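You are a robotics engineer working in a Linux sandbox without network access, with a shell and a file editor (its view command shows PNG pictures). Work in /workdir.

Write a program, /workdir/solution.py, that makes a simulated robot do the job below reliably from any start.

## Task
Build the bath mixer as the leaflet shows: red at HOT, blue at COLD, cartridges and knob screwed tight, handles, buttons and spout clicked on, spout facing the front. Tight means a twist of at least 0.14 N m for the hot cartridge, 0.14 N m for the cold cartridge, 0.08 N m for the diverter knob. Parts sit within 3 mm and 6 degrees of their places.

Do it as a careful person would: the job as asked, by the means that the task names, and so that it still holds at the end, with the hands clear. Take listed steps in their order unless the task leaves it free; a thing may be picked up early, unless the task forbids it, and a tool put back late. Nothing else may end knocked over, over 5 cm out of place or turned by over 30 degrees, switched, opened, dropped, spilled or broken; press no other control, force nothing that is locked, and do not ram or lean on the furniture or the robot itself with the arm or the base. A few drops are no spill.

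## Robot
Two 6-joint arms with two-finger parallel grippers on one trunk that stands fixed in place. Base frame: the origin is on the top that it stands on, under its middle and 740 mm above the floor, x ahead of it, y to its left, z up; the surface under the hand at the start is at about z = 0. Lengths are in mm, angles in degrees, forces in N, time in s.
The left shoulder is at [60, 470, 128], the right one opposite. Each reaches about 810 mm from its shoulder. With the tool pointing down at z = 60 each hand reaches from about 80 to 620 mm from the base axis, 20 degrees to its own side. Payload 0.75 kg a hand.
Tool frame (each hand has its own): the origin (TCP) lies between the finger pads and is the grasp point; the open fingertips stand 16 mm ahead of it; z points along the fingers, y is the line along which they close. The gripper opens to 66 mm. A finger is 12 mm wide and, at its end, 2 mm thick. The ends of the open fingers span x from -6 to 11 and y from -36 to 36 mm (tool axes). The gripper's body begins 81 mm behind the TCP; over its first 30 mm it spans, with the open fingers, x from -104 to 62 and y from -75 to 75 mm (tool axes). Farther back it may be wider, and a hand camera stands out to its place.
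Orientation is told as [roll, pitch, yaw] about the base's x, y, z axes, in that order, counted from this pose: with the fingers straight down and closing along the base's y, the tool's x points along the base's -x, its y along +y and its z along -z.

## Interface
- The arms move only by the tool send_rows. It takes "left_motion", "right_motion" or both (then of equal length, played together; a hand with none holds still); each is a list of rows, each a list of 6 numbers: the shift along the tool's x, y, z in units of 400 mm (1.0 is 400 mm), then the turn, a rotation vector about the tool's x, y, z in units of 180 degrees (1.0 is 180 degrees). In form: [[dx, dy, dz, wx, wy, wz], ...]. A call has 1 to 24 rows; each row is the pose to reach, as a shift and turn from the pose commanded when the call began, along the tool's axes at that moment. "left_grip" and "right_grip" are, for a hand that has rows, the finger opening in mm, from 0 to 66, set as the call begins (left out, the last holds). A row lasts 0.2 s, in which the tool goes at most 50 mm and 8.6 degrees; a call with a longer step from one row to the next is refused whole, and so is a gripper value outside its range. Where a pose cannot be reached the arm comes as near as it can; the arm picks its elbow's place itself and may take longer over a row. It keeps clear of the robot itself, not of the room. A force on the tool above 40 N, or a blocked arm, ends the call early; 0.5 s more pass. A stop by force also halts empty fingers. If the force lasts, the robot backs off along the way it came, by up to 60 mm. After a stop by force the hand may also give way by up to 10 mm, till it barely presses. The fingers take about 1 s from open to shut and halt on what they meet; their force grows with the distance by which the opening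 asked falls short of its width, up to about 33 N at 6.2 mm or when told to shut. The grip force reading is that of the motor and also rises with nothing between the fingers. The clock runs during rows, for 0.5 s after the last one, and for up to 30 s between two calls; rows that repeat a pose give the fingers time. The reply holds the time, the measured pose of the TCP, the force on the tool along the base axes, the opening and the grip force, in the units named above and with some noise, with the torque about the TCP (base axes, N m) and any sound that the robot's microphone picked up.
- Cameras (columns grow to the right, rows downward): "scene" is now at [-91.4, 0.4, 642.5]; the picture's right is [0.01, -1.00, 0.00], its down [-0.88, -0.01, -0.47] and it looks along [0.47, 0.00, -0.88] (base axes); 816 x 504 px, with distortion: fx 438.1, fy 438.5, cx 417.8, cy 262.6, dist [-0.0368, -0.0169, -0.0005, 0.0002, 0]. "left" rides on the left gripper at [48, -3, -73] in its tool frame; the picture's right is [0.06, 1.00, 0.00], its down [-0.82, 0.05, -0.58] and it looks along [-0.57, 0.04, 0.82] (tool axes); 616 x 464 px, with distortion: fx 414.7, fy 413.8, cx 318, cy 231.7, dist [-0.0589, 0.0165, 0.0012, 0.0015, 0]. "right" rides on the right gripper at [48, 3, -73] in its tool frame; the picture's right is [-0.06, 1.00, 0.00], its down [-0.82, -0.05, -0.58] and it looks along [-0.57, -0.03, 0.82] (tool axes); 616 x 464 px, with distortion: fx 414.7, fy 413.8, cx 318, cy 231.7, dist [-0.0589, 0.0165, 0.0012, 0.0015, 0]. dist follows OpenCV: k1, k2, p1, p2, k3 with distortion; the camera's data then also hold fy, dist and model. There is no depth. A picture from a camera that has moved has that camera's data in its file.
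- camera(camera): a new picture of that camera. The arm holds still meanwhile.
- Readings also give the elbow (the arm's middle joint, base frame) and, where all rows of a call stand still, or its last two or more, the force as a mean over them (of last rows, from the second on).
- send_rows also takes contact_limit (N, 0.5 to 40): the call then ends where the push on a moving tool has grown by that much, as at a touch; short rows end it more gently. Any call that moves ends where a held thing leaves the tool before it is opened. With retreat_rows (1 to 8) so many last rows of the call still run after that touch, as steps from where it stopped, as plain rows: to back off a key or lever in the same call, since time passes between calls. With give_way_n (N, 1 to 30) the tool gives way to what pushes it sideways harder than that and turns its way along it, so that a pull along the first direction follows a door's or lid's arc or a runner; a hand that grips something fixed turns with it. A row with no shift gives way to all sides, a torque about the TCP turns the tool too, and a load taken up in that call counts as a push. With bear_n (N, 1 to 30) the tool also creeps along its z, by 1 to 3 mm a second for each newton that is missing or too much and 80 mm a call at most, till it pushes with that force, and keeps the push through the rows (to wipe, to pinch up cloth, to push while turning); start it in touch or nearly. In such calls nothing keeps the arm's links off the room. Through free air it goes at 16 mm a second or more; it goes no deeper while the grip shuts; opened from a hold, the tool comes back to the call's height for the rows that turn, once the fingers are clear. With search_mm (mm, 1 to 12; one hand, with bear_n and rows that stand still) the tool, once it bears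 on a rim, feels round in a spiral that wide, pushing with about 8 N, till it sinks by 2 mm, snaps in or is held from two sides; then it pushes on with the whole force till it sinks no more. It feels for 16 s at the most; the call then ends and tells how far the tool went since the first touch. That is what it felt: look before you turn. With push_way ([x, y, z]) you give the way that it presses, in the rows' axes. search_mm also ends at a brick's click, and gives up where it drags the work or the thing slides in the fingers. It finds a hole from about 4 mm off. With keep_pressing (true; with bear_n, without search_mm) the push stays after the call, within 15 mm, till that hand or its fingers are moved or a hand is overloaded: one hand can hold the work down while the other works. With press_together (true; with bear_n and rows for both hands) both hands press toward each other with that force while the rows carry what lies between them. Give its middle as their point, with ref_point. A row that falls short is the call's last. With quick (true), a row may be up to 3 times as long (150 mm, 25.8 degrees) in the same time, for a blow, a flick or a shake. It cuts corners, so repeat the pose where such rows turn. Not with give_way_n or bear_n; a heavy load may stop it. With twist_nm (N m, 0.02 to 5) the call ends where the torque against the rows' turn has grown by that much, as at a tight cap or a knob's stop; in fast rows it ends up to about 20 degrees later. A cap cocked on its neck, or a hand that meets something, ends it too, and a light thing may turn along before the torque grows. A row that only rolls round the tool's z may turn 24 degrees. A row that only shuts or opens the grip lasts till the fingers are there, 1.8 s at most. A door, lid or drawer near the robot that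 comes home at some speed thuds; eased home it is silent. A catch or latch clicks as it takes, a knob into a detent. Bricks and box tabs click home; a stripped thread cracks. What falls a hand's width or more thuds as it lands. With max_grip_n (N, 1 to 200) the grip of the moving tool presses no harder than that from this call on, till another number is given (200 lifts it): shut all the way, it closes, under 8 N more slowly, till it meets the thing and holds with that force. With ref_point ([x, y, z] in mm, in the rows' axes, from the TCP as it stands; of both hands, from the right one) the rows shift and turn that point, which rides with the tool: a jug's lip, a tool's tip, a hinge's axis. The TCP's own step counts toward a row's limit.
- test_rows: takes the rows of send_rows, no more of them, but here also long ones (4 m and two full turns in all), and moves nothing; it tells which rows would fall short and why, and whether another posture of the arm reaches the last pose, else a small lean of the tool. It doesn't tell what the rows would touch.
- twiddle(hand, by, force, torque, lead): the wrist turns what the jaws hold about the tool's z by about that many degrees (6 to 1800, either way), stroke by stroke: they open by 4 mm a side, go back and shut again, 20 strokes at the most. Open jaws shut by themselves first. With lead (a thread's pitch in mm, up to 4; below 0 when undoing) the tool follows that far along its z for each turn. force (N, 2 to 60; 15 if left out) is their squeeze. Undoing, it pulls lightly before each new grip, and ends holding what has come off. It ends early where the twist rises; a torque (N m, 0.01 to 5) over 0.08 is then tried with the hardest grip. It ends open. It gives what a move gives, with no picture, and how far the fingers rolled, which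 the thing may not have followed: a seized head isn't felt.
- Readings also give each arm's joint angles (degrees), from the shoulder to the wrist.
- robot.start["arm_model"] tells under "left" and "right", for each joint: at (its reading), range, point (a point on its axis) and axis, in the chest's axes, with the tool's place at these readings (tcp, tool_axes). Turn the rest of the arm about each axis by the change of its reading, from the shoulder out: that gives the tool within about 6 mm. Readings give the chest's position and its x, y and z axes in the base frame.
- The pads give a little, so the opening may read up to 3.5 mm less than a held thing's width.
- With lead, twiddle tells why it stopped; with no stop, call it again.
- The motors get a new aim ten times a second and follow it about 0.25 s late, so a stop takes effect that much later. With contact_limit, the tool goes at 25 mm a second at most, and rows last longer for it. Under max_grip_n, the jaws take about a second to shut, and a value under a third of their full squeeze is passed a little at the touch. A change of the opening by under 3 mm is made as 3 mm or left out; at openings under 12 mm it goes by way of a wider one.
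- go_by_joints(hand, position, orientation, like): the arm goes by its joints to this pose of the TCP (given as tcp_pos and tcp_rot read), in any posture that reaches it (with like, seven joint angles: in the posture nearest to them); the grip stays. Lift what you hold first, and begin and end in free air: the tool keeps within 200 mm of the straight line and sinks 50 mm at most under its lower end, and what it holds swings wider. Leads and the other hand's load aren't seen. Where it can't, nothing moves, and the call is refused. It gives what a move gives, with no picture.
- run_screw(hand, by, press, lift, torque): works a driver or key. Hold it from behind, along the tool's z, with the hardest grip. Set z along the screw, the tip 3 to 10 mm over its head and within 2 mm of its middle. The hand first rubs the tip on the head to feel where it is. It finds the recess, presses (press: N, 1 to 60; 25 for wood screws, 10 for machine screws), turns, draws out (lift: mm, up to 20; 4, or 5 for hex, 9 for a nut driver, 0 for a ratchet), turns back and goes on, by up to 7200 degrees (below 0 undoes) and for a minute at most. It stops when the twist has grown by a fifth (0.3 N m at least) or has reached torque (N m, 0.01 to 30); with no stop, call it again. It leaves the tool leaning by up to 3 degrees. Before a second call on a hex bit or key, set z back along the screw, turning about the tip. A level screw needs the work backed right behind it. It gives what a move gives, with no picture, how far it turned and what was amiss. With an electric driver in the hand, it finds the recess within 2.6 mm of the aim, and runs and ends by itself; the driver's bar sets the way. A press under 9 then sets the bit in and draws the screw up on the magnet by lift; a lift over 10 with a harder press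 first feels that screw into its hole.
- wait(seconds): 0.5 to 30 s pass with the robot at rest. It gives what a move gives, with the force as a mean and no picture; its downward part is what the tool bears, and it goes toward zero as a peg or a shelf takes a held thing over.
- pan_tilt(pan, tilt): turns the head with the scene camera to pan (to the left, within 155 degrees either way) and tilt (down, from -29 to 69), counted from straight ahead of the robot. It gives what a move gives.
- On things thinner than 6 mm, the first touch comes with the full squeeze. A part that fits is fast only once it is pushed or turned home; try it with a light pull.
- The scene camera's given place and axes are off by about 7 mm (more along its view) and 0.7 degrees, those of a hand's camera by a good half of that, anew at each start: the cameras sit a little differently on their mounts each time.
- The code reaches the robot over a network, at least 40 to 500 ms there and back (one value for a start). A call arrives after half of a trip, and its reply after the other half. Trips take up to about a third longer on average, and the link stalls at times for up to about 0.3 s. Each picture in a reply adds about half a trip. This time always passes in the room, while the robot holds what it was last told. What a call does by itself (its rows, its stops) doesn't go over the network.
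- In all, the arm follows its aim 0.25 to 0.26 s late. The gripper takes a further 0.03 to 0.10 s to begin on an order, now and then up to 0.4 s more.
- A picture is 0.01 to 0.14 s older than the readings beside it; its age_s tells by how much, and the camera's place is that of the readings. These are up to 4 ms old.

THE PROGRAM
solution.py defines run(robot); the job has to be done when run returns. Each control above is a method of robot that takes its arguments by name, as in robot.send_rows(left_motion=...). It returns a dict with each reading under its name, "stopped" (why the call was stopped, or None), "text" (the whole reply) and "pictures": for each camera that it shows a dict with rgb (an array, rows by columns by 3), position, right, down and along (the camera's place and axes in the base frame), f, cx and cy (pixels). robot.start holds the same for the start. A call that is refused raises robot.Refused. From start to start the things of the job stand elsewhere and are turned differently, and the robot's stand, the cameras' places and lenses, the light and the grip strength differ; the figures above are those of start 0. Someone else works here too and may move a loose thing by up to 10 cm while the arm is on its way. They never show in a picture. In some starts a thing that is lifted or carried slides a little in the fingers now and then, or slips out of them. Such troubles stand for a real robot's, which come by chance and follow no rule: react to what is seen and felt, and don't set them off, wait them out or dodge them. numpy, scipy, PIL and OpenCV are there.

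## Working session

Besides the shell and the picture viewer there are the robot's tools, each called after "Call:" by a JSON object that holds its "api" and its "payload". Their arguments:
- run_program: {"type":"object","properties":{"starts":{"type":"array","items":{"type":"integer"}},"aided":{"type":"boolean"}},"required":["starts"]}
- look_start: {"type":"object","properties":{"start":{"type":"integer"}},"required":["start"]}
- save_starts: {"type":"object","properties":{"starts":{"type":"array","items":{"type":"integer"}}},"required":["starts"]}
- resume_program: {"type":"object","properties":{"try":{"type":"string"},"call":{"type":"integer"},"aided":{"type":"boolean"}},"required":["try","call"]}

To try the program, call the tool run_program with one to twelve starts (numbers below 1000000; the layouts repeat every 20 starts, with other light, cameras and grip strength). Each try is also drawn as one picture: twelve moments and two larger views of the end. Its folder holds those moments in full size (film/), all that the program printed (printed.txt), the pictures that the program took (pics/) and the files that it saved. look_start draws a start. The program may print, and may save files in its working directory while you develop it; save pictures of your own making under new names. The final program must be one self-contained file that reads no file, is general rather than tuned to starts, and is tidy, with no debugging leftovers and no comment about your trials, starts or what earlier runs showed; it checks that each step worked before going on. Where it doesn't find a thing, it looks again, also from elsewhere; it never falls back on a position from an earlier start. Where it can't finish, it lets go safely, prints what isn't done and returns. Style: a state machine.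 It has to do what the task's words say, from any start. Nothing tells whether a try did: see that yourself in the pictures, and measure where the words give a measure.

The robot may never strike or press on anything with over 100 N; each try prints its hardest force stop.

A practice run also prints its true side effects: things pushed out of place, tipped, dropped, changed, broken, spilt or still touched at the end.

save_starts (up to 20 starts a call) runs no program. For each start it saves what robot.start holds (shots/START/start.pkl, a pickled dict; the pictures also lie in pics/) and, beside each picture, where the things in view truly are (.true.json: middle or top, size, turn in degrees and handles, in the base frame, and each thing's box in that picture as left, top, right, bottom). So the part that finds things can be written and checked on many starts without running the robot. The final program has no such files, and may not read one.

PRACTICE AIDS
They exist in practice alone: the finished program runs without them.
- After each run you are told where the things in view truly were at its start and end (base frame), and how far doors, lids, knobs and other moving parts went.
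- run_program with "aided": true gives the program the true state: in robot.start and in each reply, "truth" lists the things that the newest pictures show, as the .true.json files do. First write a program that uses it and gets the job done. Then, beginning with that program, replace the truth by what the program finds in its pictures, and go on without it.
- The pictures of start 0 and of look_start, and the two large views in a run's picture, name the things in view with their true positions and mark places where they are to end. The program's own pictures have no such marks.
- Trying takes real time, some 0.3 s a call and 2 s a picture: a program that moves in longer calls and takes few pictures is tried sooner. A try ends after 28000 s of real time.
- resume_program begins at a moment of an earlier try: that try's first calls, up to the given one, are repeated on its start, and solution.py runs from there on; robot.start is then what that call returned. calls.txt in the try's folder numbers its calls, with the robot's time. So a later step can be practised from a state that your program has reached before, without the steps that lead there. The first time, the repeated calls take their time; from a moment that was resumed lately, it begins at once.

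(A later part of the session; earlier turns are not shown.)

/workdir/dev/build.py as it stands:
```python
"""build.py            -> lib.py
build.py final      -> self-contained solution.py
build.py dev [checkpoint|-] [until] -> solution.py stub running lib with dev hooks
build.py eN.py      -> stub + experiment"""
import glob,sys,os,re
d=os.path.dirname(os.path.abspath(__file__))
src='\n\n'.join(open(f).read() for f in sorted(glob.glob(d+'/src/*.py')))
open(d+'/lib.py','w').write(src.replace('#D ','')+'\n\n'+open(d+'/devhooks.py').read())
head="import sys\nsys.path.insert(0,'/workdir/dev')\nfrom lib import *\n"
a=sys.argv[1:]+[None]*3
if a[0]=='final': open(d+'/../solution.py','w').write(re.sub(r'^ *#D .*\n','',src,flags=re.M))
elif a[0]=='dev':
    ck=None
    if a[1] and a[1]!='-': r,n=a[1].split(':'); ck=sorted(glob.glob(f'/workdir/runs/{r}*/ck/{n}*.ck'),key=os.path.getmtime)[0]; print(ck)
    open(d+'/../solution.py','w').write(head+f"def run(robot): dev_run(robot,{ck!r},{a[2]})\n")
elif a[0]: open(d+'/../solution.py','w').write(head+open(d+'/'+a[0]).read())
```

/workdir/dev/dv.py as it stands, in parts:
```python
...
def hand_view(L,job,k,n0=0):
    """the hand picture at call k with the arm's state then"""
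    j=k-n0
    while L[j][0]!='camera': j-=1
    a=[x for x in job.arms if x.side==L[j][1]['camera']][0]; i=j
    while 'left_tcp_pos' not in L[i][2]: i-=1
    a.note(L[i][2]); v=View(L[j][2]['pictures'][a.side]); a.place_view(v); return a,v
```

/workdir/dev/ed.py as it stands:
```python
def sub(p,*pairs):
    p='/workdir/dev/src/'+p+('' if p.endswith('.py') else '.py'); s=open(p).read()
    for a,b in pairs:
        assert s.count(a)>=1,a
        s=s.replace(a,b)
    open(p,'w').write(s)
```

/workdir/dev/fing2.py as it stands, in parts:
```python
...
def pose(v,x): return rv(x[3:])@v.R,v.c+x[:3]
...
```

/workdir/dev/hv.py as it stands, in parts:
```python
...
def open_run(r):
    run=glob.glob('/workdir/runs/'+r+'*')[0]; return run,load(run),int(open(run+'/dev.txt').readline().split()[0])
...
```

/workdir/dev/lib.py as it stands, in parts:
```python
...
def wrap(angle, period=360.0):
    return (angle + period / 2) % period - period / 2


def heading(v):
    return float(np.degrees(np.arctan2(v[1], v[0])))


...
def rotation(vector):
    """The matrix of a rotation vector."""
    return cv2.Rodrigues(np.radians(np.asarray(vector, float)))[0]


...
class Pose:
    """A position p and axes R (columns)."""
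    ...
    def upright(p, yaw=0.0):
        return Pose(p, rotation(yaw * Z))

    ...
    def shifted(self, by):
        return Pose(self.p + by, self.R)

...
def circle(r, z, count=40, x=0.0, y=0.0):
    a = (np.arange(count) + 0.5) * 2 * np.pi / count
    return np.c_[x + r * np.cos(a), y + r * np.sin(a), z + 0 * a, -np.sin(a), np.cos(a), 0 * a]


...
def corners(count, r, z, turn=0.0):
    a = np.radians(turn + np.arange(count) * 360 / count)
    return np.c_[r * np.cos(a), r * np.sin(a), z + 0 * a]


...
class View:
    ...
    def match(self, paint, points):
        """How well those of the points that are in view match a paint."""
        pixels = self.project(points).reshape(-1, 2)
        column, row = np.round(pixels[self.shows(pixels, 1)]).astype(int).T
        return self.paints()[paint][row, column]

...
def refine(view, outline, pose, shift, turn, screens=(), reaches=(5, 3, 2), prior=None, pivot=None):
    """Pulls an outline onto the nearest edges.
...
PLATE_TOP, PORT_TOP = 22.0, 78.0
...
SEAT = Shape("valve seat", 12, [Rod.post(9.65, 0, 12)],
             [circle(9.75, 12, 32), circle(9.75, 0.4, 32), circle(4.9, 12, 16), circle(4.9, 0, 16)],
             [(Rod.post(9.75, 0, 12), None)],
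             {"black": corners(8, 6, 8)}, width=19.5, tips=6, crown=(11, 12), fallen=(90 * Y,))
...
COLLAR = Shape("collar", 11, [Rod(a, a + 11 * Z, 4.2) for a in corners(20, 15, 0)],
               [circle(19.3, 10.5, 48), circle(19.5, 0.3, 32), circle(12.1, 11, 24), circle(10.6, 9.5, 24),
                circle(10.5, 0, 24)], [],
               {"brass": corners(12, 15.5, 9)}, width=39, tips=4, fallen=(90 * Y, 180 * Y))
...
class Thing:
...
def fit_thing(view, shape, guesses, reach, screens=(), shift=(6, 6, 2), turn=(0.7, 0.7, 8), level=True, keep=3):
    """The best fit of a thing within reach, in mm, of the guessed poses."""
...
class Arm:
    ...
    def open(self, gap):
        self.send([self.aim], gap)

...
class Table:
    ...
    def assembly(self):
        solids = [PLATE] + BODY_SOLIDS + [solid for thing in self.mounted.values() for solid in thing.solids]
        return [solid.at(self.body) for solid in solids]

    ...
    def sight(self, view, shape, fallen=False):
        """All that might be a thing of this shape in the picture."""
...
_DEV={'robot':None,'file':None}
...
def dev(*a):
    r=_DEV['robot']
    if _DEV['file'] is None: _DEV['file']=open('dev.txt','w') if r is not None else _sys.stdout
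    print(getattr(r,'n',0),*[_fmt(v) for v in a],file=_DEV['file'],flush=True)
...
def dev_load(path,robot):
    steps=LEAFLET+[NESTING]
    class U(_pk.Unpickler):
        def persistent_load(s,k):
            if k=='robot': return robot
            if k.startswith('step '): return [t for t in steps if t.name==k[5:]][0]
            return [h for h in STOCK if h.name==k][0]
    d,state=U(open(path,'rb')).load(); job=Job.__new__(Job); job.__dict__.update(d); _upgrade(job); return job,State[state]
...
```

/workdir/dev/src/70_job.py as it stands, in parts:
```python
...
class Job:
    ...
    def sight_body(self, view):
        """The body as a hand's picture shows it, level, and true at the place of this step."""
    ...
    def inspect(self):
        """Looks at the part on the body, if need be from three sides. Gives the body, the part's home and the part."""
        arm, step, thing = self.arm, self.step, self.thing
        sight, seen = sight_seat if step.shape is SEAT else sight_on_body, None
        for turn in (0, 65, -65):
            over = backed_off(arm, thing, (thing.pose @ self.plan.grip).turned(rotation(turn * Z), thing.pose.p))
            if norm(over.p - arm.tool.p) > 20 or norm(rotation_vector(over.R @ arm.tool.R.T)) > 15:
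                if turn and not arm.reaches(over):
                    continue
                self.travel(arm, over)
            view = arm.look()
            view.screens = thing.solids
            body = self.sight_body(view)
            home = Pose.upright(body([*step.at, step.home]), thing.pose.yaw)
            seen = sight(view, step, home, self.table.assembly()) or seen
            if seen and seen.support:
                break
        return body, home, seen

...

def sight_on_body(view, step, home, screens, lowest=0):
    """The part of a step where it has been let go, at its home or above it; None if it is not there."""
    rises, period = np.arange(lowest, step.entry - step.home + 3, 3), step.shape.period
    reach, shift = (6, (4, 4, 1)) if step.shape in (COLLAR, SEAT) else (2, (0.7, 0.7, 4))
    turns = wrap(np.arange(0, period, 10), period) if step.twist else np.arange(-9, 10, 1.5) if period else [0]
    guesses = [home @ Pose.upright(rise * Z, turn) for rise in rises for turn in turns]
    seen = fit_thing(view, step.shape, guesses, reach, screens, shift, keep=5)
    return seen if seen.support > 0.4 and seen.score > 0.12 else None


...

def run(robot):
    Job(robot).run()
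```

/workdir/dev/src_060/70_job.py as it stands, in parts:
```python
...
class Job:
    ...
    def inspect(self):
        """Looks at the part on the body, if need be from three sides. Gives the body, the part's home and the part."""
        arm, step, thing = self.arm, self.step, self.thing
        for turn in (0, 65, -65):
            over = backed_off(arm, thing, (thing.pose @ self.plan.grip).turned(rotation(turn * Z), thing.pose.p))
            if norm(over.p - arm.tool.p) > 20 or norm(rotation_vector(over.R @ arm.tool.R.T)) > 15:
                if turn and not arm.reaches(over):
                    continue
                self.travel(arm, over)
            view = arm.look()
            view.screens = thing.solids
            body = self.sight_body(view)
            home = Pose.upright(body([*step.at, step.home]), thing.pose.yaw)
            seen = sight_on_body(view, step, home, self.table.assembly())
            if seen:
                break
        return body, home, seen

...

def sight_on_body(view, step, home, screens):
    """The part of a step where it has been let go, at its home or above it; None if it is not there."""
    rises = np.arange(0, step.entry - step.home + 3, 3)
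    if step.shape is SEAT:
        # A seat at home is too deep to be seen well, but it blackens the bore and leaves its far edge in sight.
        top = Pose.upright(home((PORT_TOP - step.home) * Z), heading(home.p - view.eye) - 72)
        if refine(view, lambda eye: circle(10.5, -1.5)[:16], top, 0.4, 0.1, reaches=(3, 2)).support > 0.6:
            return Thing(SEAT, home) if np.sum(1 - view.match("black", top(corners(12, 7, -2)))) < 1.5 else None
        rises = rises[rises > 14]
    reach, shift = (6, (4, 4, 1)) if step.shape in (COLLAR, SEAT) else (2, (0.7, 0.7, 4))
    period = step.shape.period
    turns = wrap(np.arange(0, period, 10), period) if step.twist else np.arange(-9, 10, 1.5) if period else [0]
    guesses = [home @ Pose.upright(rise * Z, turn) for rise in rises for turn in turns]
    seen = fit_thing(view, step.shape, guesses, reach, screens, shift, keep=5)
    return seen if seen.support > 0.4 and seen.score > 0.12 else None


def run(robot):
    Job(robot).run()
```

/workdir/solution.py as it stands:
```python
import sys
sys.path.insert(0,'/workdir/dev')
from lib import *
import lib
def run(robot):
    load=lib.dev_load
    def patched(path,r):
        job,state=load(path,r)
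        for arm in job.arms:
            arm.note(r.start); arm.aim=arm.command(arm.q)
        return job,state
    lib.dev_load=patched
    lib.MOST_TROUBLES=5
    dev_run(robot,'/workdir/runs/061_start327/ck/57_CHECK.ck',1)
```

```bash
cd /workdir/dev; export OMP_NUM_THREADS=1; PYTHONPATH=. python3 - <<'E'
from ed import sub
s=open('src/70_job.py').read()
a=s.index("def sight_on_body"); b=s.index("def run(robot)")
s=s[:a]+'''def sight_on_body(view, step, home, screens):
    """The part of a step where it has been let go, at its home or above it; None if it is not there."""
    if step.shape is SEAT:
        return sight_seat(view, home, home.shifted((PORT_TOP - step.home) * Z), screens)
    rises, period = np.arange(0, step.entry - step.home + 3, 3), step.shape.period
    reach, shift = (6, (4, 4, 1)) if step.shape is COLLAR else (2, (0.7, 0.7, 4))
    turns = wrap(np.arange(0, period, 10), period) if step.twist else np.arange(-9, 10, 1.5) if period else [0]
    guesses = [home @ Pose.upright(rise * Z, turn) for rise in rises for turn in turns]
    seen = fit_thing(view, step.shape, guesses, reach, screens, shift, keep=5)
    return seen if seen.support > 0.4 and seen.score > 0.12 else None


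def sight_seat(view, home, top, screens):
    """A valve seat at its home, cocked in the mouth of its port or standing on the port's top, or None."""
    tipped = [top @ Pose(R=rotation(tip)) @ Pose(-SEAT.middle) for tip in corners(8, 28, 0)]
    cocked = max(fit_thing(view, SEAT, [guess], 3, screens, 1.5, (8, 8, 1), level=False).support for guess in tipped)
    standing = fit_thing(view, SEAT, [top], 14, screens, (4, 4, 1), keep=5)
    # At home it is too deep to be seen well, but it blackens the bore and leaves its far edge in sight.
    facing = Pose.upright(top.p, heading(top.p - view.eye) - 72)
    edge = refine(view, lambda eye: circle(10.5, -1.5)[:16], facing, 0.4, 0.1, reaches=(3, 2)).support
    #D dev('seat', cocked, standing.support, edge)
    if edge > 0.6 and cocked < 0.8 and np.sum(1 - view.match("black", top(corners(12, 7, -2)))) < 1.5:
        return Thing(SEAT, home)
    if standing.support > max(cocked, 0.6):
        return standing
    return Thing(SEAT, top.shifted(-5 * Z)) if cocked > 0.65 or edge < 0.4 else None


'''+s[b:]
open('src/70_job.py','w').write(s)
sub('70_job',("""        sight, seen = sight_seat if step.shape is SEAT else sight_on_body, None
""",""),
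("""            seen = sight(view, step, home, self.table.assembly()) or seen
            if seen and seen.support:
""","""            seen = sight_on_body(view, step, home, self.table.assembly())
            if seen:
"""))
E
python3 build.py; cat > t95.py <<'E'
from hv import *
from multiprocessing import Pool
import io
def one(run):
    out=[]
    run,L,n0=open_run(os.path.basename(run)); last=None
    for l in open(run+'/dev.txt'):
        w=l.split()
        if len(w)>3 and w[1]=='--': last=w
        if len(w)>2 and w[1]=='body' and last and last[2]=='CHECK' and 'seat' in last:
            k=int(w[0]); job,_=dev_load(run+'/ck/%s_CHECK.ck'%last[0],None); a,v=hand_view(L,job,k,n0)
            step,thing=job.step,job.thing; v.screens=thing.solids
            body=job.sight_body(v); home=Pose.upright(body([*step.at,step.home]),thing.pose.yaw)
            lib._DEV['file']=f=io.StringIO()
            seen=sight_on_body(v,step,home,job.table.assembly())
            out.append((*map(float,f.getvalue().split()[2:]),seen and round(seen.pose.p[2]-home.p[2]),run[-12:],k))
    return out
if __name__=='__main__':
    R=[o for r in Pool(2).map(one,sorted(glob.glob('/workdir/runs/05[579]*')+glob.glob('/workdir/runs/049*')+glob.glob('/workdir/runs/06[23]*'))) for o in r]
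    print(len(R),[r for r in R if r[3]!=0]); print(sorted(R,key=lambda r:-r[0])[:9]); print(sorted(R,key=lambda r:-r[1])[:4])
E
python3 t95.py | sed 's/np.float64//g'
```

```text
96 [(0.87, 0.36, 0.06, 20, '062_start327', 58), (0.91, 0.48, 0.12, 20, '062_start327', 70), (0.92, 0.37, 0.06, 20, '063_start327', 58)]
[(0.92, 0.37, 0.06, 20, '063_start327', 58), (0.91, 0.48, 0.12, 20, '062_start327', 70), (0.87, 0.36, 0.06, 20, '062_start327', 58), (0.71, 0.42, 1.0, 0, '55_start1047', 90), (0.69, 0.42, 1.0, 0, '55_start1060', 93), (0.64, 0.33, 1.0, 0, '/049_start90', 117), (0.64, 0.33, 1.0, 0, '/049_start96', 127), (0.64, 0.33, 1.0, 0, '055_start114', 91), (0.64, 0.33, 1.0, 0, '057_start203', 89)]
[(0.91, 0.48, 0.12, 20, '062_start327', 70), (0.52, 0.43, 1.0, 0, '059_start301', 62), (0.71, 0.42, 1.0, 0, '55_start1047', 90), (0.69, 0.42, 1.0, 0, '55_start1060', 93)]
```

```bash
cd /workdir/dev; export OMP_NUM_THREADS=1; PYTHONPATH=. python3 - <<'E'
s=open('src/70_job.py').read()
a=s.index("def sight_seat"); b=s.index("def run(robot)")
s=s[:a]+'''def sight_seat(view, home, top, screens):
    """A valve seat at its home, standing on the top of its port or cocked in the port's mouth, or None."""
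    # At home it is too deep to be seen well, but it blackens the bore and leaves its far edge in sight.
    facing = Pose.upright(top.p, heading(top.p - view.eye) - 72)
    edge = refine(view, lambda eye: circle(10.5, -1.5)[:16], facing, 0.4, 0.1, reaches=(3, 2)).support
    if edge > 0.6 and np.sum(1 - view.match("black", top(corners(12, 7, -2)))) < 1.5:
        return Thing(SEAT, home)
    tipped = [top @ Pose(R=rotation(tip)) @ Pose(-SEAT.middle) for tip in corners(8, 28, 0)]
    cocked = max(fit_thing(view, SEAT, [guess], 3, screens, 1.5, (8, 8, 1), level=False).support for guess in tipped)
    standing = fit_thing(view, SEAT, [top], 14, screens, (4, 4, 1), keep=5)
    #D dev('seat', cocked, standing.support, edge)
    if standing.support > max(cocked, 0.6):
        return standing
    return Thing(SEAT, top.shifted(-5 * Z)) if cocked > 0.65 or edge < 0.4 else None


'''+s[b:]
open('src/70_job.py','w').write(s)
E
python3 build.py dev
```

```text
(no output)
```

Call:
{"api": "run_program", "payload": {"starts": [326,316,340,341,342,343,344,345,347,348,349,350]}}

```text
start 326: the program ran to its end; ended at 1257 s after 756 calls; force stops 0; side effects: none; picture: runs/064_start326/film.png
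truly, at the start (base frame, mm): valve seat middle [306.0, 327.0, 6.0], turned -149.0 degrees; valve shroud middle [180.0, -134.0, 14.0], turned 84.0 degrees; valve seat middle [148.0, 172.0, 6.0], turned -118.0 degrees; valve shroud middle [523.0, 301.0, 14.0], turned 156.0 degrees; spout collar middle [179.0, -214.0, 6.0], turned 40.0 degrees; hot cartridge middle [351.0, 253.0, 35.0], turned -95.0 degrees; hot cross handle middle [190.0, 275.0, 14.0], turned -93.0 degrees; hot index button middle [341.0, 148.0, 20.0], turned -95.0 degrees; cold cartridge middle [345.0, 198.0, 35.0], turned -95.0 degrees; cold cross handle middle [237.0, 138.0, 14.0], turned 43.0 degrees; cold index button middle [337.0, 104.0, 20.0], turned -95.0 degrees; diverter knob middle [121.0, -313.0, 15.0], turned -113.0 degrees; bath mixer body middle [320.0, -100.0, 42.0], turned -90.0 degrees; cartridge block middle [344.0, 178.0, 9.0], turned -95.0 degrees; mixer leaflet middle [554.0, 23.0, 133.0], turned -89.0 degrees; spout block middle [392.0, -349.0, 36.0], turned -97.0 degrees
truly, at the end (base frame, mm): valve shroud middle [307.0, -191.0, 92.0], turned 83.0 degrees; valve shroud middle [308.0, -11.0, 92.0], turned -101.0 degrees; spout collar middle [307.0, -100.0, 84.0], turned 20.0 degrees; hot cross handle middle [308.0, -10.0, 122.0], turned -92.0 degrees; hot index button middle [308.0, -10.0, 137.0], turned -115.0 degrees; cold cross handle middle [308.0, -190.0, 122.0], turned 1.0 degrees; cold index button middle [308.0, -190.0, 137.0], turned -135.0 degrees; bath spout middle [266.0, -100.0, 123.0], turned -90.0 degrees; diverter knob middle [363.0, -100.0, 85.0], turned -30.0 degrees; spout block middle [392.0, -349.0, 36.0], turned -97.0 degrees
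hot valve seat: mounted
cold valve seat: mounted
hot cartridge: mounted
cold cartridge: mounted
hot shroud: mounted
cold shroud: mounted
diverter knob: mounted
hot handle: mounted
cold handle: mounted
hot button: mounted
cold button: mounted
collar: mounted
spout: mounted
The mixer is built.

start 316: the program ran to its end; ended at 1500 s after 805 calls; force stops 0; side effects: none; picture: runs/064_start316/film.png
truly, at the start (base frame, mm): valve seat middle [260.0, 210.0, 6.0], turned -69.0 degrees; valve shroud middle [391.0, 429.0, 14.0], turned 127.0 degrees; valve seat middle [493.0, 5.0, 6.0], turned 166.0 degrees; valve shroud middle [195.0, -27.0, 14.0], turned 178.0 degrees; spout collar middle [126.0, -222.0, 6.0], turned 45.0 degrees; hot cartridge middle [349.0, 322.0, 35.0], turned -53.0 degrees; hot cross handle middle [158.0, 269.0, 14.0], turned -124.0 degrees; hot index button middle [412.0, 238.0, 20.0], turned -53.0 degrees; cold cartridge middle [382.0, 278.0, 35.0], turned -53.0 degrees; cold cross handle middle [200.0, 65.0, 14.0], turned -59.0 degrees; cold index button middle [440.0, 202.0, 20.0], turned -53.0 degrees; bath spout middle [455.0, -330.0, 62.0], turned -79.0 degrees; diverter knob middle [285.0, -412.0, 15.0], turned 48.0 degrees; bath mixer body middle [370.0, -100.0, 42.0], turned -90.0 degrees; cartridge block middle [394.0, 262.0, 9.0], turned -53.0 degrees; spout block middle [456.0, -329.0, 36.0], turned -79.0 degrees
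truly, at the end (base frame, mm): valve shroud middle [359.0, -10.0, 92.0], turned 87.0 degrees; valve shroud middle [357.0, -190.0, 92.0], turned 175.0 degrees; spout collar middle [358.0, -100.0, 84.0], turned 25.0 degrees; hot cross handle middle [358.0, -10.0, 122.0], turned 91.0 degrees; hot index button middle [358.0, -10.0, 137.0], turned 47.0 degrees; cold cross handle middle [358.0, -190.0, 122.0], turned -90.0 degrees; cold index button middle [358.0, -190.0, 137.0], turned -94.0 degrees; bath spout middle [316.0, -100.0, 123.0], turned -90.0 degrees; diverter knob middle [413.0, -100.0, 85.0], turned -141.0 degrees
hot valve seat: mounted
cold valve seat: mounted
hot cartridge: the part slipped out of the hand
hot cartridge: the part is not screwed home
hot cartridge: mounted
cold cartridge: mounted
hot shroud: mounted
cold shroud: mounted
diverter knob: mounted
hot handle: mounted
cold handle: mounted
hot button: mounted
cold button: mounted
collar: mounted
spout: mounted
The mixer is built.

start 340: the program ran to its end; ended at 1192 s after 769 calls; force stops 0; side effects: none; picture: runs/064_start340/film.png
truly, at the start (base frame, mm): valve seat middle [215.0, 263.0, 6.0], turned 162.0 degrees; valve shroud middle [194.0, 44.0, 14.0], turned 112.0 degrees; valve seat middle [307.0, 92.0, 6.0], turned -126.0 degrees; valve shroud middle [171.0, -77.0, 14.0], turned 25.0 degrees; spout collar middle [205.0, -167.0, 6.0], turned 15.0 degrees; hot cartridge middle [308.0, 306.0, 35.0], turned -97.0 degrees; hot cross handle middle [128.0, 258.0, 14.0], turned -54.0 degrees; hot index button middle [295.0, 202.0, 20.0], turned -97.0 degrees; cold cartridge middle [301.0, 252.0, 35.0], turned -97.0 degrees; cold cross handle middle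 [175.0, 145.0, 14.0], turned -108.0 degrees; cold index button middle [289.0, 158.0, 20.0], turned -97.0 degrees; bath spout middle [325.0, -335.0, 62.0], turned -108.0 degrees; diverter knob middle [219.0, -390.0, 15.0], turned -146.0 degrees; bath mixer body middle [320.0, -100.0, 42.0], turned -90.0 degrees; cartridge block middle [298.0, 232.0, 9.0], turned -97.0 degrees; spout block middle [327.0, -336.0, 36.0], turned -108.0 degrees
truly, at the end (base frame, mm): valve shroud middle [309.0, -9.0, 92.0], turned -27.0 degrees; valve shroud middle [309.0, -190.0, 92.0], turned 25.0 degrees; spout collar middle [308.0, -99.0, 84.0], turned -105.0 degrees; hot cross handle middle [308.0, -10.0, 122.0], turned -2.0 degrees; hot index button middle [308.0, -10.0, 137.0], turned -115.0 degrees; cold cross handle middle [308.0, -190.0, 122.0], turned -179.0 degrees; cold index button middle [308.0, -190.0, 137.0], turned -118.0 degrees; bath spout middle [266.0, -100.0, 123.0], turned -90.0 degrees; diverter knob middle [363.0, -100.0, 85.0], turned 33.0 degrees; spout block middle [327.0, -336.0, 36.0], turned -108.0 degrees
hot valve seat: mounted
cold valve seat: mounted
hot cartridge: mounted
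cold cartridge: mounted
hot shroud: mounted
cold shroud: mounted
diverter knob: mounted
hot handle: mounted
cold handle: mounted
hot button: mounted
cold button: mounted
collar: mounted
spout: mounted
The mixer is built.

start 341: the program ran to its end; ended at 1524 s after 864 calls; force stops 0; side effects: none; picture: runs/064_start341/film.png
truly, at the start (base frame, mm): valve seat middle [469.0, 150.0, 6.0], turned 105.0 degrees; valve shroud middle [526.0, 240.0, 14.0], turned -83.0 degrees; valve seat middle [264.0, 302.0, 6.0], turned -25.0 degrees; valve shroud middle [213.0, 92.0, 14.0], turned -138.0 degrees; spout collar middle [220.0, -194.0, 6.0], turned 45.0 degrees; hot cartridge middle [399.0, 348.0, 35.0], turned -89.0 degrees; hot cross handle middle [134.0, 287.0, 14.0], turned -127.0 degrees; hot index button middle [401.0, 243.0, 20.0], turned -89.0 degrees; cold cartridge middle [400.0, 293.0, 35.0], turned -89.0 degrees; cold cross handle middle [252.0, 203.0, 14.0], turned -86.0 degrees; cold index button middle [402.0, 198.0, 20.0], turned -89.0 degrees; bath spout middle [400.0, -443.0, 13.0], turned 38.0 degrees; diverter knob middle [105.0, -347.0, 15.0], turned -180.0 degrees; bath mixer body middle [370.0, -50.0, 42.0], turned -90.0 degrees; cartridge block middle [400.0, 273.0, 9.0], turned -89.0 degrees; mixer leaflet middle [643.0, -68.0, 133.0], turned -82.0 degrees
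truly, at the end (base frame, mm): valve shroud middle [358.0, 41.0, 92.0], turned -124.0 degrees; valve shroud middle [358.0, -141.0, 92.0], turned -161.0 degrees; spout collar middle [357.0, -50.0, 84.0], turned 45.0 degrees; hot cross handle middle [358.0, 40.0, 122.0], turned -92.0 degrees; hot index button middle [358.0, 40.0, 137.0], turned -129.0 degrees; cold cross handle middle [358.0, -140.0, 122.0], turned -179.0 degrees; cold index button middle [358.0, -140.0, 137.0], turned -130.0 degrees; bath spout middle [316.0, -50.0, 123.0], turned -90.0 degrees; diverter knob middle [413.0, -50.0, 85.0], turned -90.0 degrees
hot valve seat: mounted
cold valve seat: mounted
hot cartridge: mounted
cold cartridge: mounted
hot shroud: mounted
cold shroud: the part is not under the hand
cold shroud: the part is not as it was seen
cold shroud: mounted
diverter knob: mounted
hot handle: mounted
cold handle: mounted
hot button: mounted
cold button: mounted
collar: mounted
spout: mounted
The mixer is built.

start 342: the program ran to its end; ended at 1324 s after 800 calls; force stops 0; side effects: none; picture: runs/064_start342/film.png
truly, at the start (base frame, mm): valve seat middle [124.0, 332.0, 6.0], turned -25.0 degrees; valve shroud middle [289.0, 281.0, 14.0], turned -143.0 degrees; valve seat middle [374.0, 395.0, 6.0], turned 118.0 degrees; valve shroud middle [520.0, 197.0, 14.0], turned -69.0 degrees; spout collar middle [228.0, -285.0, 6.0], turned 66.0 degrees; hot cartridge middle [406.0, 298.0, 35.0], turned -80.0 degrees; hot cross handle middle [270.0, 364.0, 14.0], turned 23.0 degrees; hot index button middle [424.0, 195.0, 20.0], turned -80.0 degrees; cold cartridge middle [416.0, 244.0, 35.0], turned -80.0 degrees; cold cross handle middle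 [145.0, 209.0, 14.0], turned 94.0 degrees; cold index button middle [432.0, 151.0, 20.0], turned -80.0 degrees; bath spout middle [352.0, -316.0, 62.0], turned -118.0 degrees; diverter knob middle [145.0, -319.0, 15.0], turned -131.0 degrees; spout block middle [354.0, -317.0, 36.0], turned -118.0 degrees; cartridge block middle [419.0, 224.0, 9.0], turned -80.0 degrees
truly, at the end (base frame, mm): valve shroud middle [358.0, 39.0, 92.0], turned 179.0 degrees; valve shroud middle [357.0, -141.0, 92.0], turned -112.0 degrees; spout collar middle [358.0, -51.0, 84.0], turned -14.0 degrees; hot cross handle middle [358.0, 40.0, 122.0], turned -1.0 degrees; hot index button middle [358.0, 40.0, 137.0], turned -117.0 degrees; cold cross handle middle [358.0, -140.0, 122.0], turned 2.0 degrees; cold index button middle [358.0, -140.0, 137.0], turned -119.0 degrees; bath spout middle [316.0, -50.0, 123.0], turned -90.0 degrees; diverter knob middle [413.0, -50.0, 85.0], turned -19.0 degrees
hot valve seat: mounted
cold valve seat: mounted
hot cartridge: mounted
cold cartridge: mounted
hot shroud: mounted
cold shroud: mounted
diverter knob: mounted
hot handle: mounted
cold handle: mounted
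hot button: mounted
cold button: mounted
collar: mounted
spout: mounted
The mixer is built.

start 343: the program ran to its end; ended at 1334 s after 742 calls; force stops 0; side effects: none; picture: runs/064_start343/film.png
truly, at the start (base frame, mm): valve seat middle [279.0, 541.0, 6.0], turned -140.0 degrees; valve shroud middle [563.0, 231.0, 14.0], turned -9.0 degrees; valve seat middle [139.0, -9.0, 6.0], turned 147.0 degrees; valve shroud middle [234.0, 350.0, 14.0], turned 127.0 degrees; spout collar middle [185.0, -162.0, 6.0], turned 178.0 degrees; hot cartridge middle [397.0, 417.0, 35.0], turned -91.0 degrees; hot cross handle middle [303.0, 245.0, 14.0], turned -79.0 degrees; hot index button middle [395.0, 312.0, 20.0], turned -91.0 degrees; cold cartridge middle [396.0, 362.0, 35.0], turned -91.0 degrees; cold cross handle middle [104.0, 180.0, 14.0], turned -84.0 degrees; cold index button middle [394.0, 267.0, 20.0], turned -91.0 degrees; bath spout middle [331.0, -281.0, 62.0], turned -79.0 degrees; diverter knob middle [85.0, -318.0, 15.0], turned 81.0 degrees; spout block middle [333.0, -280.0, 36.0], turned -79.0 degrees; cartridge block middle [395.0, 342.0, 9.0], turned -91.0 degrees; mixer leaflet middle [545.0, -91.0, 133.0], turned -84.0 degrees
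truly, at the end (base frame, mm): valve shroud middle [308.0, -89.0, 92.0], turned -67.0 degrees; valve shroud middle [307.0, 91.0, 92.0], turned 87.0 degrees; spout collar middle [307.0, -1.0, 84.0], turned 158.0 degrees; hot cross handle middle [308.0, 90.0, 122.0], turned -92.0 degrees; hot index button middle [308.0, 90.0, 137.0], turned -130.0 degrees; cold cross handle middle [308.0, -90.0, 122.0], turned -178.0 degrees; cold index button middle [308.0, -90.0, 137.0], turned -151.0 degrees; bath spout middle [266.0, -1.0, 123.0], turned -89.0 degrees; diverter knob middle [363.0, 0.0, 85.0], turned -172.0 degrees
hot valve seat: mounted
cold valve seat: mounted
hot cartridge: mounted
cold cartridge: mounted
hot shroud: mounted
cold shroud: mounted
diverter knob: mounted
hot handle: mounted
cold handle: mounted
hot button: mounted
cold button: mounted
collar: mounted
spout: mounted
The mixer is built.

start 344: the program ran to its end; ended at 1312 s after 751 calls; force stops 0; side effects: none; picture: runs/064_start344/film.png
truly, at the start (base frame, mm): valve seat middle [447.0, 425.0, 6.0], turned -85.0 degrees; valve shroud middle [212.0, 1.0, 14.0], turned 176.0 degrees; valve seat middle [537.0, 38.0, 6.0], turned 73.0 degrees; valve shroud middle [513.0, 139.0, 14.0], turned -95.0 degrees; spout collar middle [251.0, -297.0, 6.0], turned 80.0 degrees; hot cartridge middle [428.0, 342.0, 35.0], turned -91.0 degrees; hot cross handle middle [149.0, 175.0, 14.0], turned -76.0 degrees; hot index button middle [425.0, 237.0, 20.0], turned -91.0 degrees; cold cartridge middle [427.0, 287.0, 35.0], turned -91.0 degrees; cold cross handle middle [341.0, 193.0, 14.0], turned -77.0 degrees; cold index button middle [424.0, 192.0, 20.0], turned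 -91.0 degrees; bath spout middle [431.0, -335.0, 62.0], turned -77.0 degrees; diverter knob middle [346.0, -450.0, 15.0], turned 1.0 degrees; bath mixer body middle [370.0, -50.0, 42.0], turned -90.0 degrees; cartridge block middle [426.0, 267.0, 9.0], turned -91.0 degrees; mixer leaflet middle [685.0, -85.0, 133.0], turned -84.0 degrees
truly, at the end (base frame, mm): valve shroud middle [357.0, -140.0, 92.0], turned 179.0 degrees; valve shroud middle [359.0, 39.0, 92.0], turned -114.0 degrees; spout collar middle [358.0, -50.0, 84.0], turned 85.0 degrees; hot cross handle middle [358.0, 40.0, 122.0], turned -92.0 degrees; hot index button middle [358.0, 40.0, 137.0], turned -147.0 degrees; cold cross handle middle [358.0, -140.0, 122.0], turned -179.0 degrees; cold index button middle [358.0, -140.0, 137.0], turned -131.0 degrees; bath spout middle [316.0, -50.0, 123.0], turned -90.0 degrees; diverter knob middle [413.0, -50.0, 85.0], turned 148.0 degrees
hot valve seat: mounted
cold valve seat: mounted
hot cartridge: mounted
cold cartridge: mounted
hot shroud: mounted
cold shroud: mounted
diverter knob: mounted
hot handle: mounted
cold handle: mounted
hot button: mounted
cold button: mounted
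collar: mounted
spout: mounted
The mixer is built.

start 345: the program ran to its end; ended at 1414 s after 840 calls; force stops 0; side effects: none; picture: runs/064_start345/film.png
truly, at the start (base frame, mm): valve seat middle [216.0, 538.0, 6.0], turned -104.0 degrees; valve shroud middle [462.0, 153.0, 14.0], turned -114.0 degrees; valve seat middle [170.0, 149.0, 6.0], turned -88.0 degrees; valve shroud middle [107.0, 94.0, 14.0], turned -59.0 degrees; spout collar middle [313.0, -304.0, 6.0], turned 62.0 degrees; hot cartridge middle [371.0, 486.0, 35.0], turned -91.0 degrees; hot cross handle middle [288.0, 329.0, 14.0], turned -83.0 degrees; hot index button middle [368.0, 381.0, 20.0], turned -91.0 degrees; cold cartridge middle [369.0, 431.0, 35.0], turned -91.0 degrees; cold cross handle middle [76.0, 228.0, 14.0], turned -110.0 degrees; cold index button middle [367.0, 336.0, 20.0], turned -91.0 degrees; bath spout middle [448.0, -222.0, 13.0], turned 94.0 degrees; diverter knob middle [164.0, -221.0, 15.0], turned 95.0 degrees; cartridge block middle [369.0, 411.0, 9.0], turned -91.0 degrees; spout block middle [403.0, -172.0, 36.0], turned -69.0 degrees
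truly, at the end (base frame, mm): valve shroud middle [307.0, 141.0, 92.0], turned -135.0 degrees; valve shroud middle [307.0, -40.0, 92.0], turned -62.0 degrees; spout collar middle [308.0, 50.0, 84.0], turned 81.0 degrees; hot cross handle middle [308.0, 140.0, 122.0], turned -91.0 degrees; hot index button middle [308.0, 140.0, 137.0], turned -151.0 degrees; cold cross handle middle [308.0, -40.0, 122.0], turned 91.0 degrees; cold index button middle [308.0, -40.0, 137.0], turned -171.0 degrees; bath spout middle [266.0, 51.0, 123.0], turned -91.0 degrees; diverter knob middle [363.0, 50.0, 85.0], turned 121.0 degrees; cartridge block middle [368.0, 411.0, 9.0], turned -91.0 degrees
hot valve seat: mounted
cold valve seat: mounted
hot cartridge: mounted
cold cartridge: mounted
hot shroud: mounted
cold shroud: mounted
diverter knob: mounted
hot handle: mounted
cold handle: the part slipped out of the hand
cold handle: the part is not under the hand
cold handle: the part is not as it was seen
cold handle: mounted
hot button: mounted
cold button: mounted
collar: mounted
spout: mounted
The mixer is built.

start 347: the program ran to its end; ended at 1889 s after 887 calls; force stops 0; side effects: none; picture: runs/064_start347/film.png
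truly, at the start (base frame, mm): valve seat middle [552.0, 124.0, 6.0], turned -89.0 degrees; valve shroud middle [309.0, 417.0, 14.0], turned 33.0 degrees; valve seat middle [527.0, 36.0, 6.0], turned -171.0 degrees; valve shroud middle [200.0, -248.0, 14.0], turned -23.0 degrees; spout collar middle [229.0, -28.0, 6.0], turned -65.0 degrees; hot cartridge middle [409.0, 269.0, 35.0], turned -92.0 degrees; hot cross handle middle [304.0, 229.0, 14.0], turned -81.0 degrees; hot index button middle [405.0, 164.0, 20.0], turned -92.0 degrees; cold cartridge middle [407.0, 214.0, 35.0], turned -92.0 degrees; cold cross handle middle [141.0, 64.0, 14.0], turned 108.0 degrees; cold index button middle [403.0, 119.0, 20.0], turned -92.0 degrees; bath spout middle [458.0, -449.0, 13.0], turned 48.0 degrees; diverter knob middle [331.0, -316.0, 15.0], turned -154.0 degrees; bath mixer body middle [370.0, -100.0, 42.0], turned -90.0 degrees; cartridge block middle [406.0, 194.0, 9.0], turned -92.0 degrees; spout block middle [458.0, -376.0, 36.0], turned -122.0 degrees
truly, at the end (base frame, mm): valve shroud middle [359.0, -10.0, 92.0], turned -8.0 degrees; valve shroud middle [357.0, -191.0, 92.0], turned -25.0 degrees; spout collar middle [358.0, -101.0, 84.0], turned -84.0 degrees; hot cross handle middle [358.0, -10.0, 122.0], turned 88.0 degrees; hot index button middle [358.0, -10.0, 137.0], turned -111.0 degrees; cold cross handle middle [358.0, -190.0, 122.0], turned 91.0 degrees; cold index button middle [358.0, -190.0, 137.0], turned -131.0 degrees; bath spout middle [316.0, -101.0, 123.0], turned -90.0 degrees; diverter knob middle [413.0, -100.0, 85.0], turned -22.0 degrees
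hot valve seat: mounted
cold valve seat: mounted
hot cartridge: mounted
cold cartridge: mounted
hot shroud: mounted
cold shroud: mounted
diverter knob: mounted
hot handle: mounted
cold handle: mounted
hot button: mounted
cold button: mounted
collar: mounted
spout: mounted
The mixer is built.

start 348: the program ran to its end; ended at 1405 s after 840 calls; force stops 0; side effects: none; picture: runs/064_start348/film.png
truly, at the start (base frame, mm): valve seat middle [247.0, 3.0, 6.0], turned 74.0 degrees; valve shroud middle [479.0, 416.0, 14.0], turned -88.0 degrees; valve seat middle [281.0, 271.0, 6.0], turned 105.0 degrees; valve shroud middle [498.0, 215.0, 14.0], turned -103.0 degrees; spout collar middle [312.0, -412.0, 6.0], turned -32.0 degrees; hot cartridge middle [382.0, 371.0, 35.0], turned -104.0 degrees; hot cross handle middle [163.0, 341.0, 14.0], turned -104.0 degrees; hot index button middle [357.0, 269.0, 20.0], turned -104.0 degrees; cold cartridge middle [369.0, 317.0, 35.0], turned -104.0 degrees; cold cross handle middle [169.0, 249.0, 14.0], turned -94.0 degrees; cold index button middle [347.0, 225.0, 20.0], turned -104.0 degrees; bath spout middle [377.0, -257.0, 62.0], turned -72.0 degrees; diverter knob middle [193.0, -279.0, 15.0], turned 50.0 degrees; bath mixer body middle [370.0, 0.0, 42.0], turned -90.0 degrees; cartridge block middle [364.0, 298.0, 9.0], turned -104.0 degrees; spout block middle [379.0, -256.0, 36.0], turned -72.0 degrees
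truly, at the end (base frame, mm): valve shroud middle [359.0, 90.0, 92.0], turned -150.0 degrees; valve shroud middle [358.0, -91.0, 92.0], turned -144.0 degrees; spout collar middle [357.0, 0.0, 84.0], turned 8.0 degrees; hot cross handle middle [358.0, 90.0, 122.0], turned -91.0 degrees; hot index button middle [358.0, 90.0, 137.0], turned -144.0 degrees; cold cross handle middle [358.0, -90.0, 122.0], turned -178.0 degrees; cold index button middle [358.0, -90.0, 137.0], turned -124.0 degrees; bath spout middle [316.0, -1.0, 123.0], turned -89.0 degrees; diverter knob middle [413.0, 0.0, 85.0], turned 56.0 degrees
hot valve seat: mounted
cold valve seat: the part is not as it was seen
cold valve seat: mounted
hot cartridge: mounted
cold cartridge: mounted
hot shroud: mounted
cold shroud: mounted
diverter knob: mounted
hot handle: mounted
cold handle: mounted
hot button: mounted
cold button: mounted
collar: mounted
spout: the place is out of reach in this grip
spout: mounted
The mixer is built.

start 349: the program ran to its end; ended at 1470 s after 798 calls; force stops 0; side effects: none; picture: runs/064_start349/film.png
truly, at the start (base frame, mm): valve seat middle [297.0, 255.0, 6.0], turned 154.0 degrees; valve shroud middle [500.0, 35.0, 14.0], turned 21.0 degrees; valve seat middle [378.0, 218.0, 6.0], turned 51.0 degrees; valve shroud middle [228.0, -88.0, 14.0], turned -27.0 degrees; spout collar middle [498.0, -34.0, 6.0], turned -61.0 degrees; hot cartridge middle [473.0, 309.0, 35.0], turned -78.0 degrees; hot cross handle middle [237.0, 376.0, 14.0], turned 46.0 degrees; hot index button middle [495.0, 206.0, 20.0], turned -78.0 degrees; cold cartridge middle [485.0, 255.0, 35.0], turned -78.0 degrees; cold cross handle middle [223.0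, 241.0, 14.0], turned 48.0 degrees; cold index button middle [504.0, 162.0, 20.0], turned -78.0 degrees; bath spout middle [439.0, -331.0, 62.0], turned -88.0 degrees; diverter knob middle [116.0, -287.0, 15.0], turned 55.0 degrees; bath mixer body middle [370.0, -50.0, 42.0], turned -90.0 degrees; cartridge block middle [489.0, 236.0, 9.0], turned -78.0 degrees; mixer leaflet middle [682.0, -8.0, 133.0], turned -87.0 degrees
truly, at the end (base frame, mm): valve shroud middle [357.0, 41.0, 92.0], turned 7.0 degrees; valve shroud middle [357.0, -140.0, 92.0], turned -29.0 degrees; spout collar middle [358.0, -50.0, 84.0], turned -60.0 degrees; hot cross handle middle [358.0, 40.0, 122.0], turned 0.0 degrees; hot index button middle [358.0, 40.0, 137.0], turned -118.0 degrees; cold cross handle middle [358.0, -140.0, 122.0], turned 1.0 degrees; cold index button middle [358.0, -140.0, 137.0], turned -117.0 degrees; bath spout middle [316.0, -50.0, 123.0], turned -90.0 degrees; diverter knob middle [413.0, -50.0, 85.0], turned 159.0 degrees
hot valve seat: mounted
cold valve seat: mounted
hot cartridge: mounted
cold cartridge: mounted
hot shroud: mounted
cold shroud: mounted
diverter knob: mounted
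hot handle: mounted
cold handle: mounted
hot button: mounted
cold button: mounted
collar: mounted
spout: mounted
The mixer is built.

start 350: the program ran to its end; ended at 1415 s after 818 calls; force stops 0; side effects: none; picture: runs/064_start350/film.png
truly, at the start (base frame, mm): valve seat middle [297.0, 469.0, 6.0], turned 129.0 degrees; valve shroud middle [170.0, 33.0, 14.0], turned -132.0 degrees; valve seat middle [261.0, 389.0, 6.0], turned 58.0 degrees; valve shroud middle [499.0, 13.0, 14.0], turned 67.0 degrees; spout collar middle [195.0, -80.0, 6.0], turned -96.0 degrees; hot cartridge middle [509.0, 414.0, 35.0], turned -116.0 degrees; hot cross handle middle [168.0, 261.0, 14.0], turned -128.0 degrees; hot index button middle [462.0, 320.0, 20.0], turned -116.0 degrees; cold cartridge middle [484.0, 365.0, 35.0], turned -116.0 degrees; cold cross handle middle [348.0, 296.0, 14.0], turned -63.0 degrees; cold index button middle [442.0, 279.0, 20.0], turned -116.0 degrees; bath spout middle [419.0, -311.0, 62.0], turned -119.0 degrees; diverter knob middle [155.0, -161.0, 15.0], turned 72.0 degrees; bath mixer body middle [370.0, 0.0, 42.0], turned -90.0 degrees; cartridge block middle [475.0, 347.0, 9.0], turned -116.0 degrees; spout block middle [420.0, -312.0, 36.0], turned -119.0 degrees
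truly, at the end (base frame, mm): valve shroud middle [358.0, 91.0, 92.0], turned -132.0 degrees; valve shroud middle [358.0, -91.0, 92.0], turned 25.0 degrees; spout collar middle [358.0, 0.0, 84.0], turned -75.0 degrees; hot cross handle middle [358.0, 90.0, 122.0], turned -90.0 degrees; hot index button middle [358.0, 90.0, 137.0], turned -177.0 degrees; cold cross handle middle [358.0, -90.0, 122.0], turned -179.0 degrees; cold index button middle [358.0, -90.0, 137.0], turned -157.0 degrees; bath spout middle [316.0, -1.0, 123.0], turned -89.0 degrees; diverter knob middle [413.0, 0.0, 85.0], turned 90.0 degrees
hot valve seat: mounted
cold valve seat: mounted
hot cartridge: mounted
cold cartridge: mounted
hot shroud: mounted
cold shroud: mounted
diverter knob: the place is out of reach in this grip
diverter knob: mounted
hot handle: mounted
cold handle: mounted
hot button: mounted
cold button: mounted
collar: mounted
spout: mounted
The mixer is built.
```

```bash
cd /workdir/dev; ls; wc -l src/*; cp -r src src_064 2>/dev/null; python3 build.py final; wc -l /workdir/solution.py; awk 'length>120' /workdir/solution.py | head; grep -n "dev(\|#D\|open(\|pickle\|truth" /workdir/solution.py | head
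```

```text
__pycache__
a1.py
a2.py
base.py
body.py
body2.py
body3.py
bodyfit.py
build.py
cal.pkl
cl.sh
cp.py
devhooks.py
drops45.pkl
dv.py
e1.py
e10.py
e11.py
e12.py
e2.py
e22.py
e3.py
e30.py
e31.py
e36.py
e4.py
e48.py
e5.py
e6.py
e60.py
e61.py
e7.py
e8.py
e9.py
ed.py
final_060.py
fing.py
fing2.py
first.pkl
fr.pkl
fr.py
fr2.py
fr3.py
fr4.py
fr5.py
frb.py
gm.pkl
gm.py
gm2.py
gm3.pkl
gm3.py
gm4.py
gm5.py
gm6.py
harness.py
harness2.py
heldsp.pkl
hv.py
lay.py
lg.sh
lib.py
lies.pkl
mont.py
multi.py
nest.pkl
p1.py
p2.py
p3.py
p4.py
p5.py
p6.py
p70.py
p71.py
plan.txt
reg.pkl
rows.pkl
rw.py
rw2.py
sel.py
shapes0.py
sp1.py
sp2.py
sp3.py
sp4.py
spouts.pkl
src
src_028
src_032
src_035
src_037
src_042
src_044
src_045
src_049
src_050
src_055
src_057
src_059
src_060
src_old1
src_old2
t1.py
t10.py
t11.py
t12.py
t13.py
t14.py
t15.py
t16.py
t17.py
t18.py
t19.py
t2.py
t20.py
t21.py
t21b.py
t22.py
t23.py
t24.py
t25.py
t26.py
t27.py
t28.py
t29.py
t3.py
t30.py
t31.py
t32.py
t33.py
t34.py
t35.py
t36.py
t37.py
t38.py
t39.py
t4.py
t40.py
t41.py
t42.py
t43.py
t44.py
t45.py
t46.py
t47.py
t48.py
t49.py
t5.py
t50.py
t51.py
t52.py
t53.py
t54.py
t55.py
t56.py
t57.py
t58.py
t59.py
t6.py
t60.py
t61.py
t62.py
t63.py
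t64.py
t65.py
t66.py
t67.py
t68.pkl
t68.py
t69.py
t7.py
t70.py
t71.py
t72.py
t73.py
t74.py
t75.py
t76.py
t77.py
t78.py
t79.py
t8.py
t80.py
t81.py
t82.py
t9.py
t90.py
t91.py
t92.py
t93.py
t94.py
t95.py
t96.py
tw.py
v016.pkl
vis0.py
    14 src/00_head.py
   215 src/10_geometry.py
   284 src/20_vision.py
    67 src/30_body.py
   174 src/35_parts.py
    78 src/36_finding.py
   334 src/40_arm.py
   187 src/50_table.py
    37 src/55_steps.py
   284 src/60_planning.py
   716 src/70_job.py
  2390 total
2384 /workdir/solution.py
1167:    def open(self, gap):
1989:        arm.open(thing.shape.width + 14)
2041:        arm.open(self.step.shape.width + 13)
2091:            arm.open(OPEN)
2145:        arm.open(opening(thing.shape))
2164:        arm.open(plan.gap)
2168:            arm.open(plan.gap)
2303:        arm.open(gap)
```

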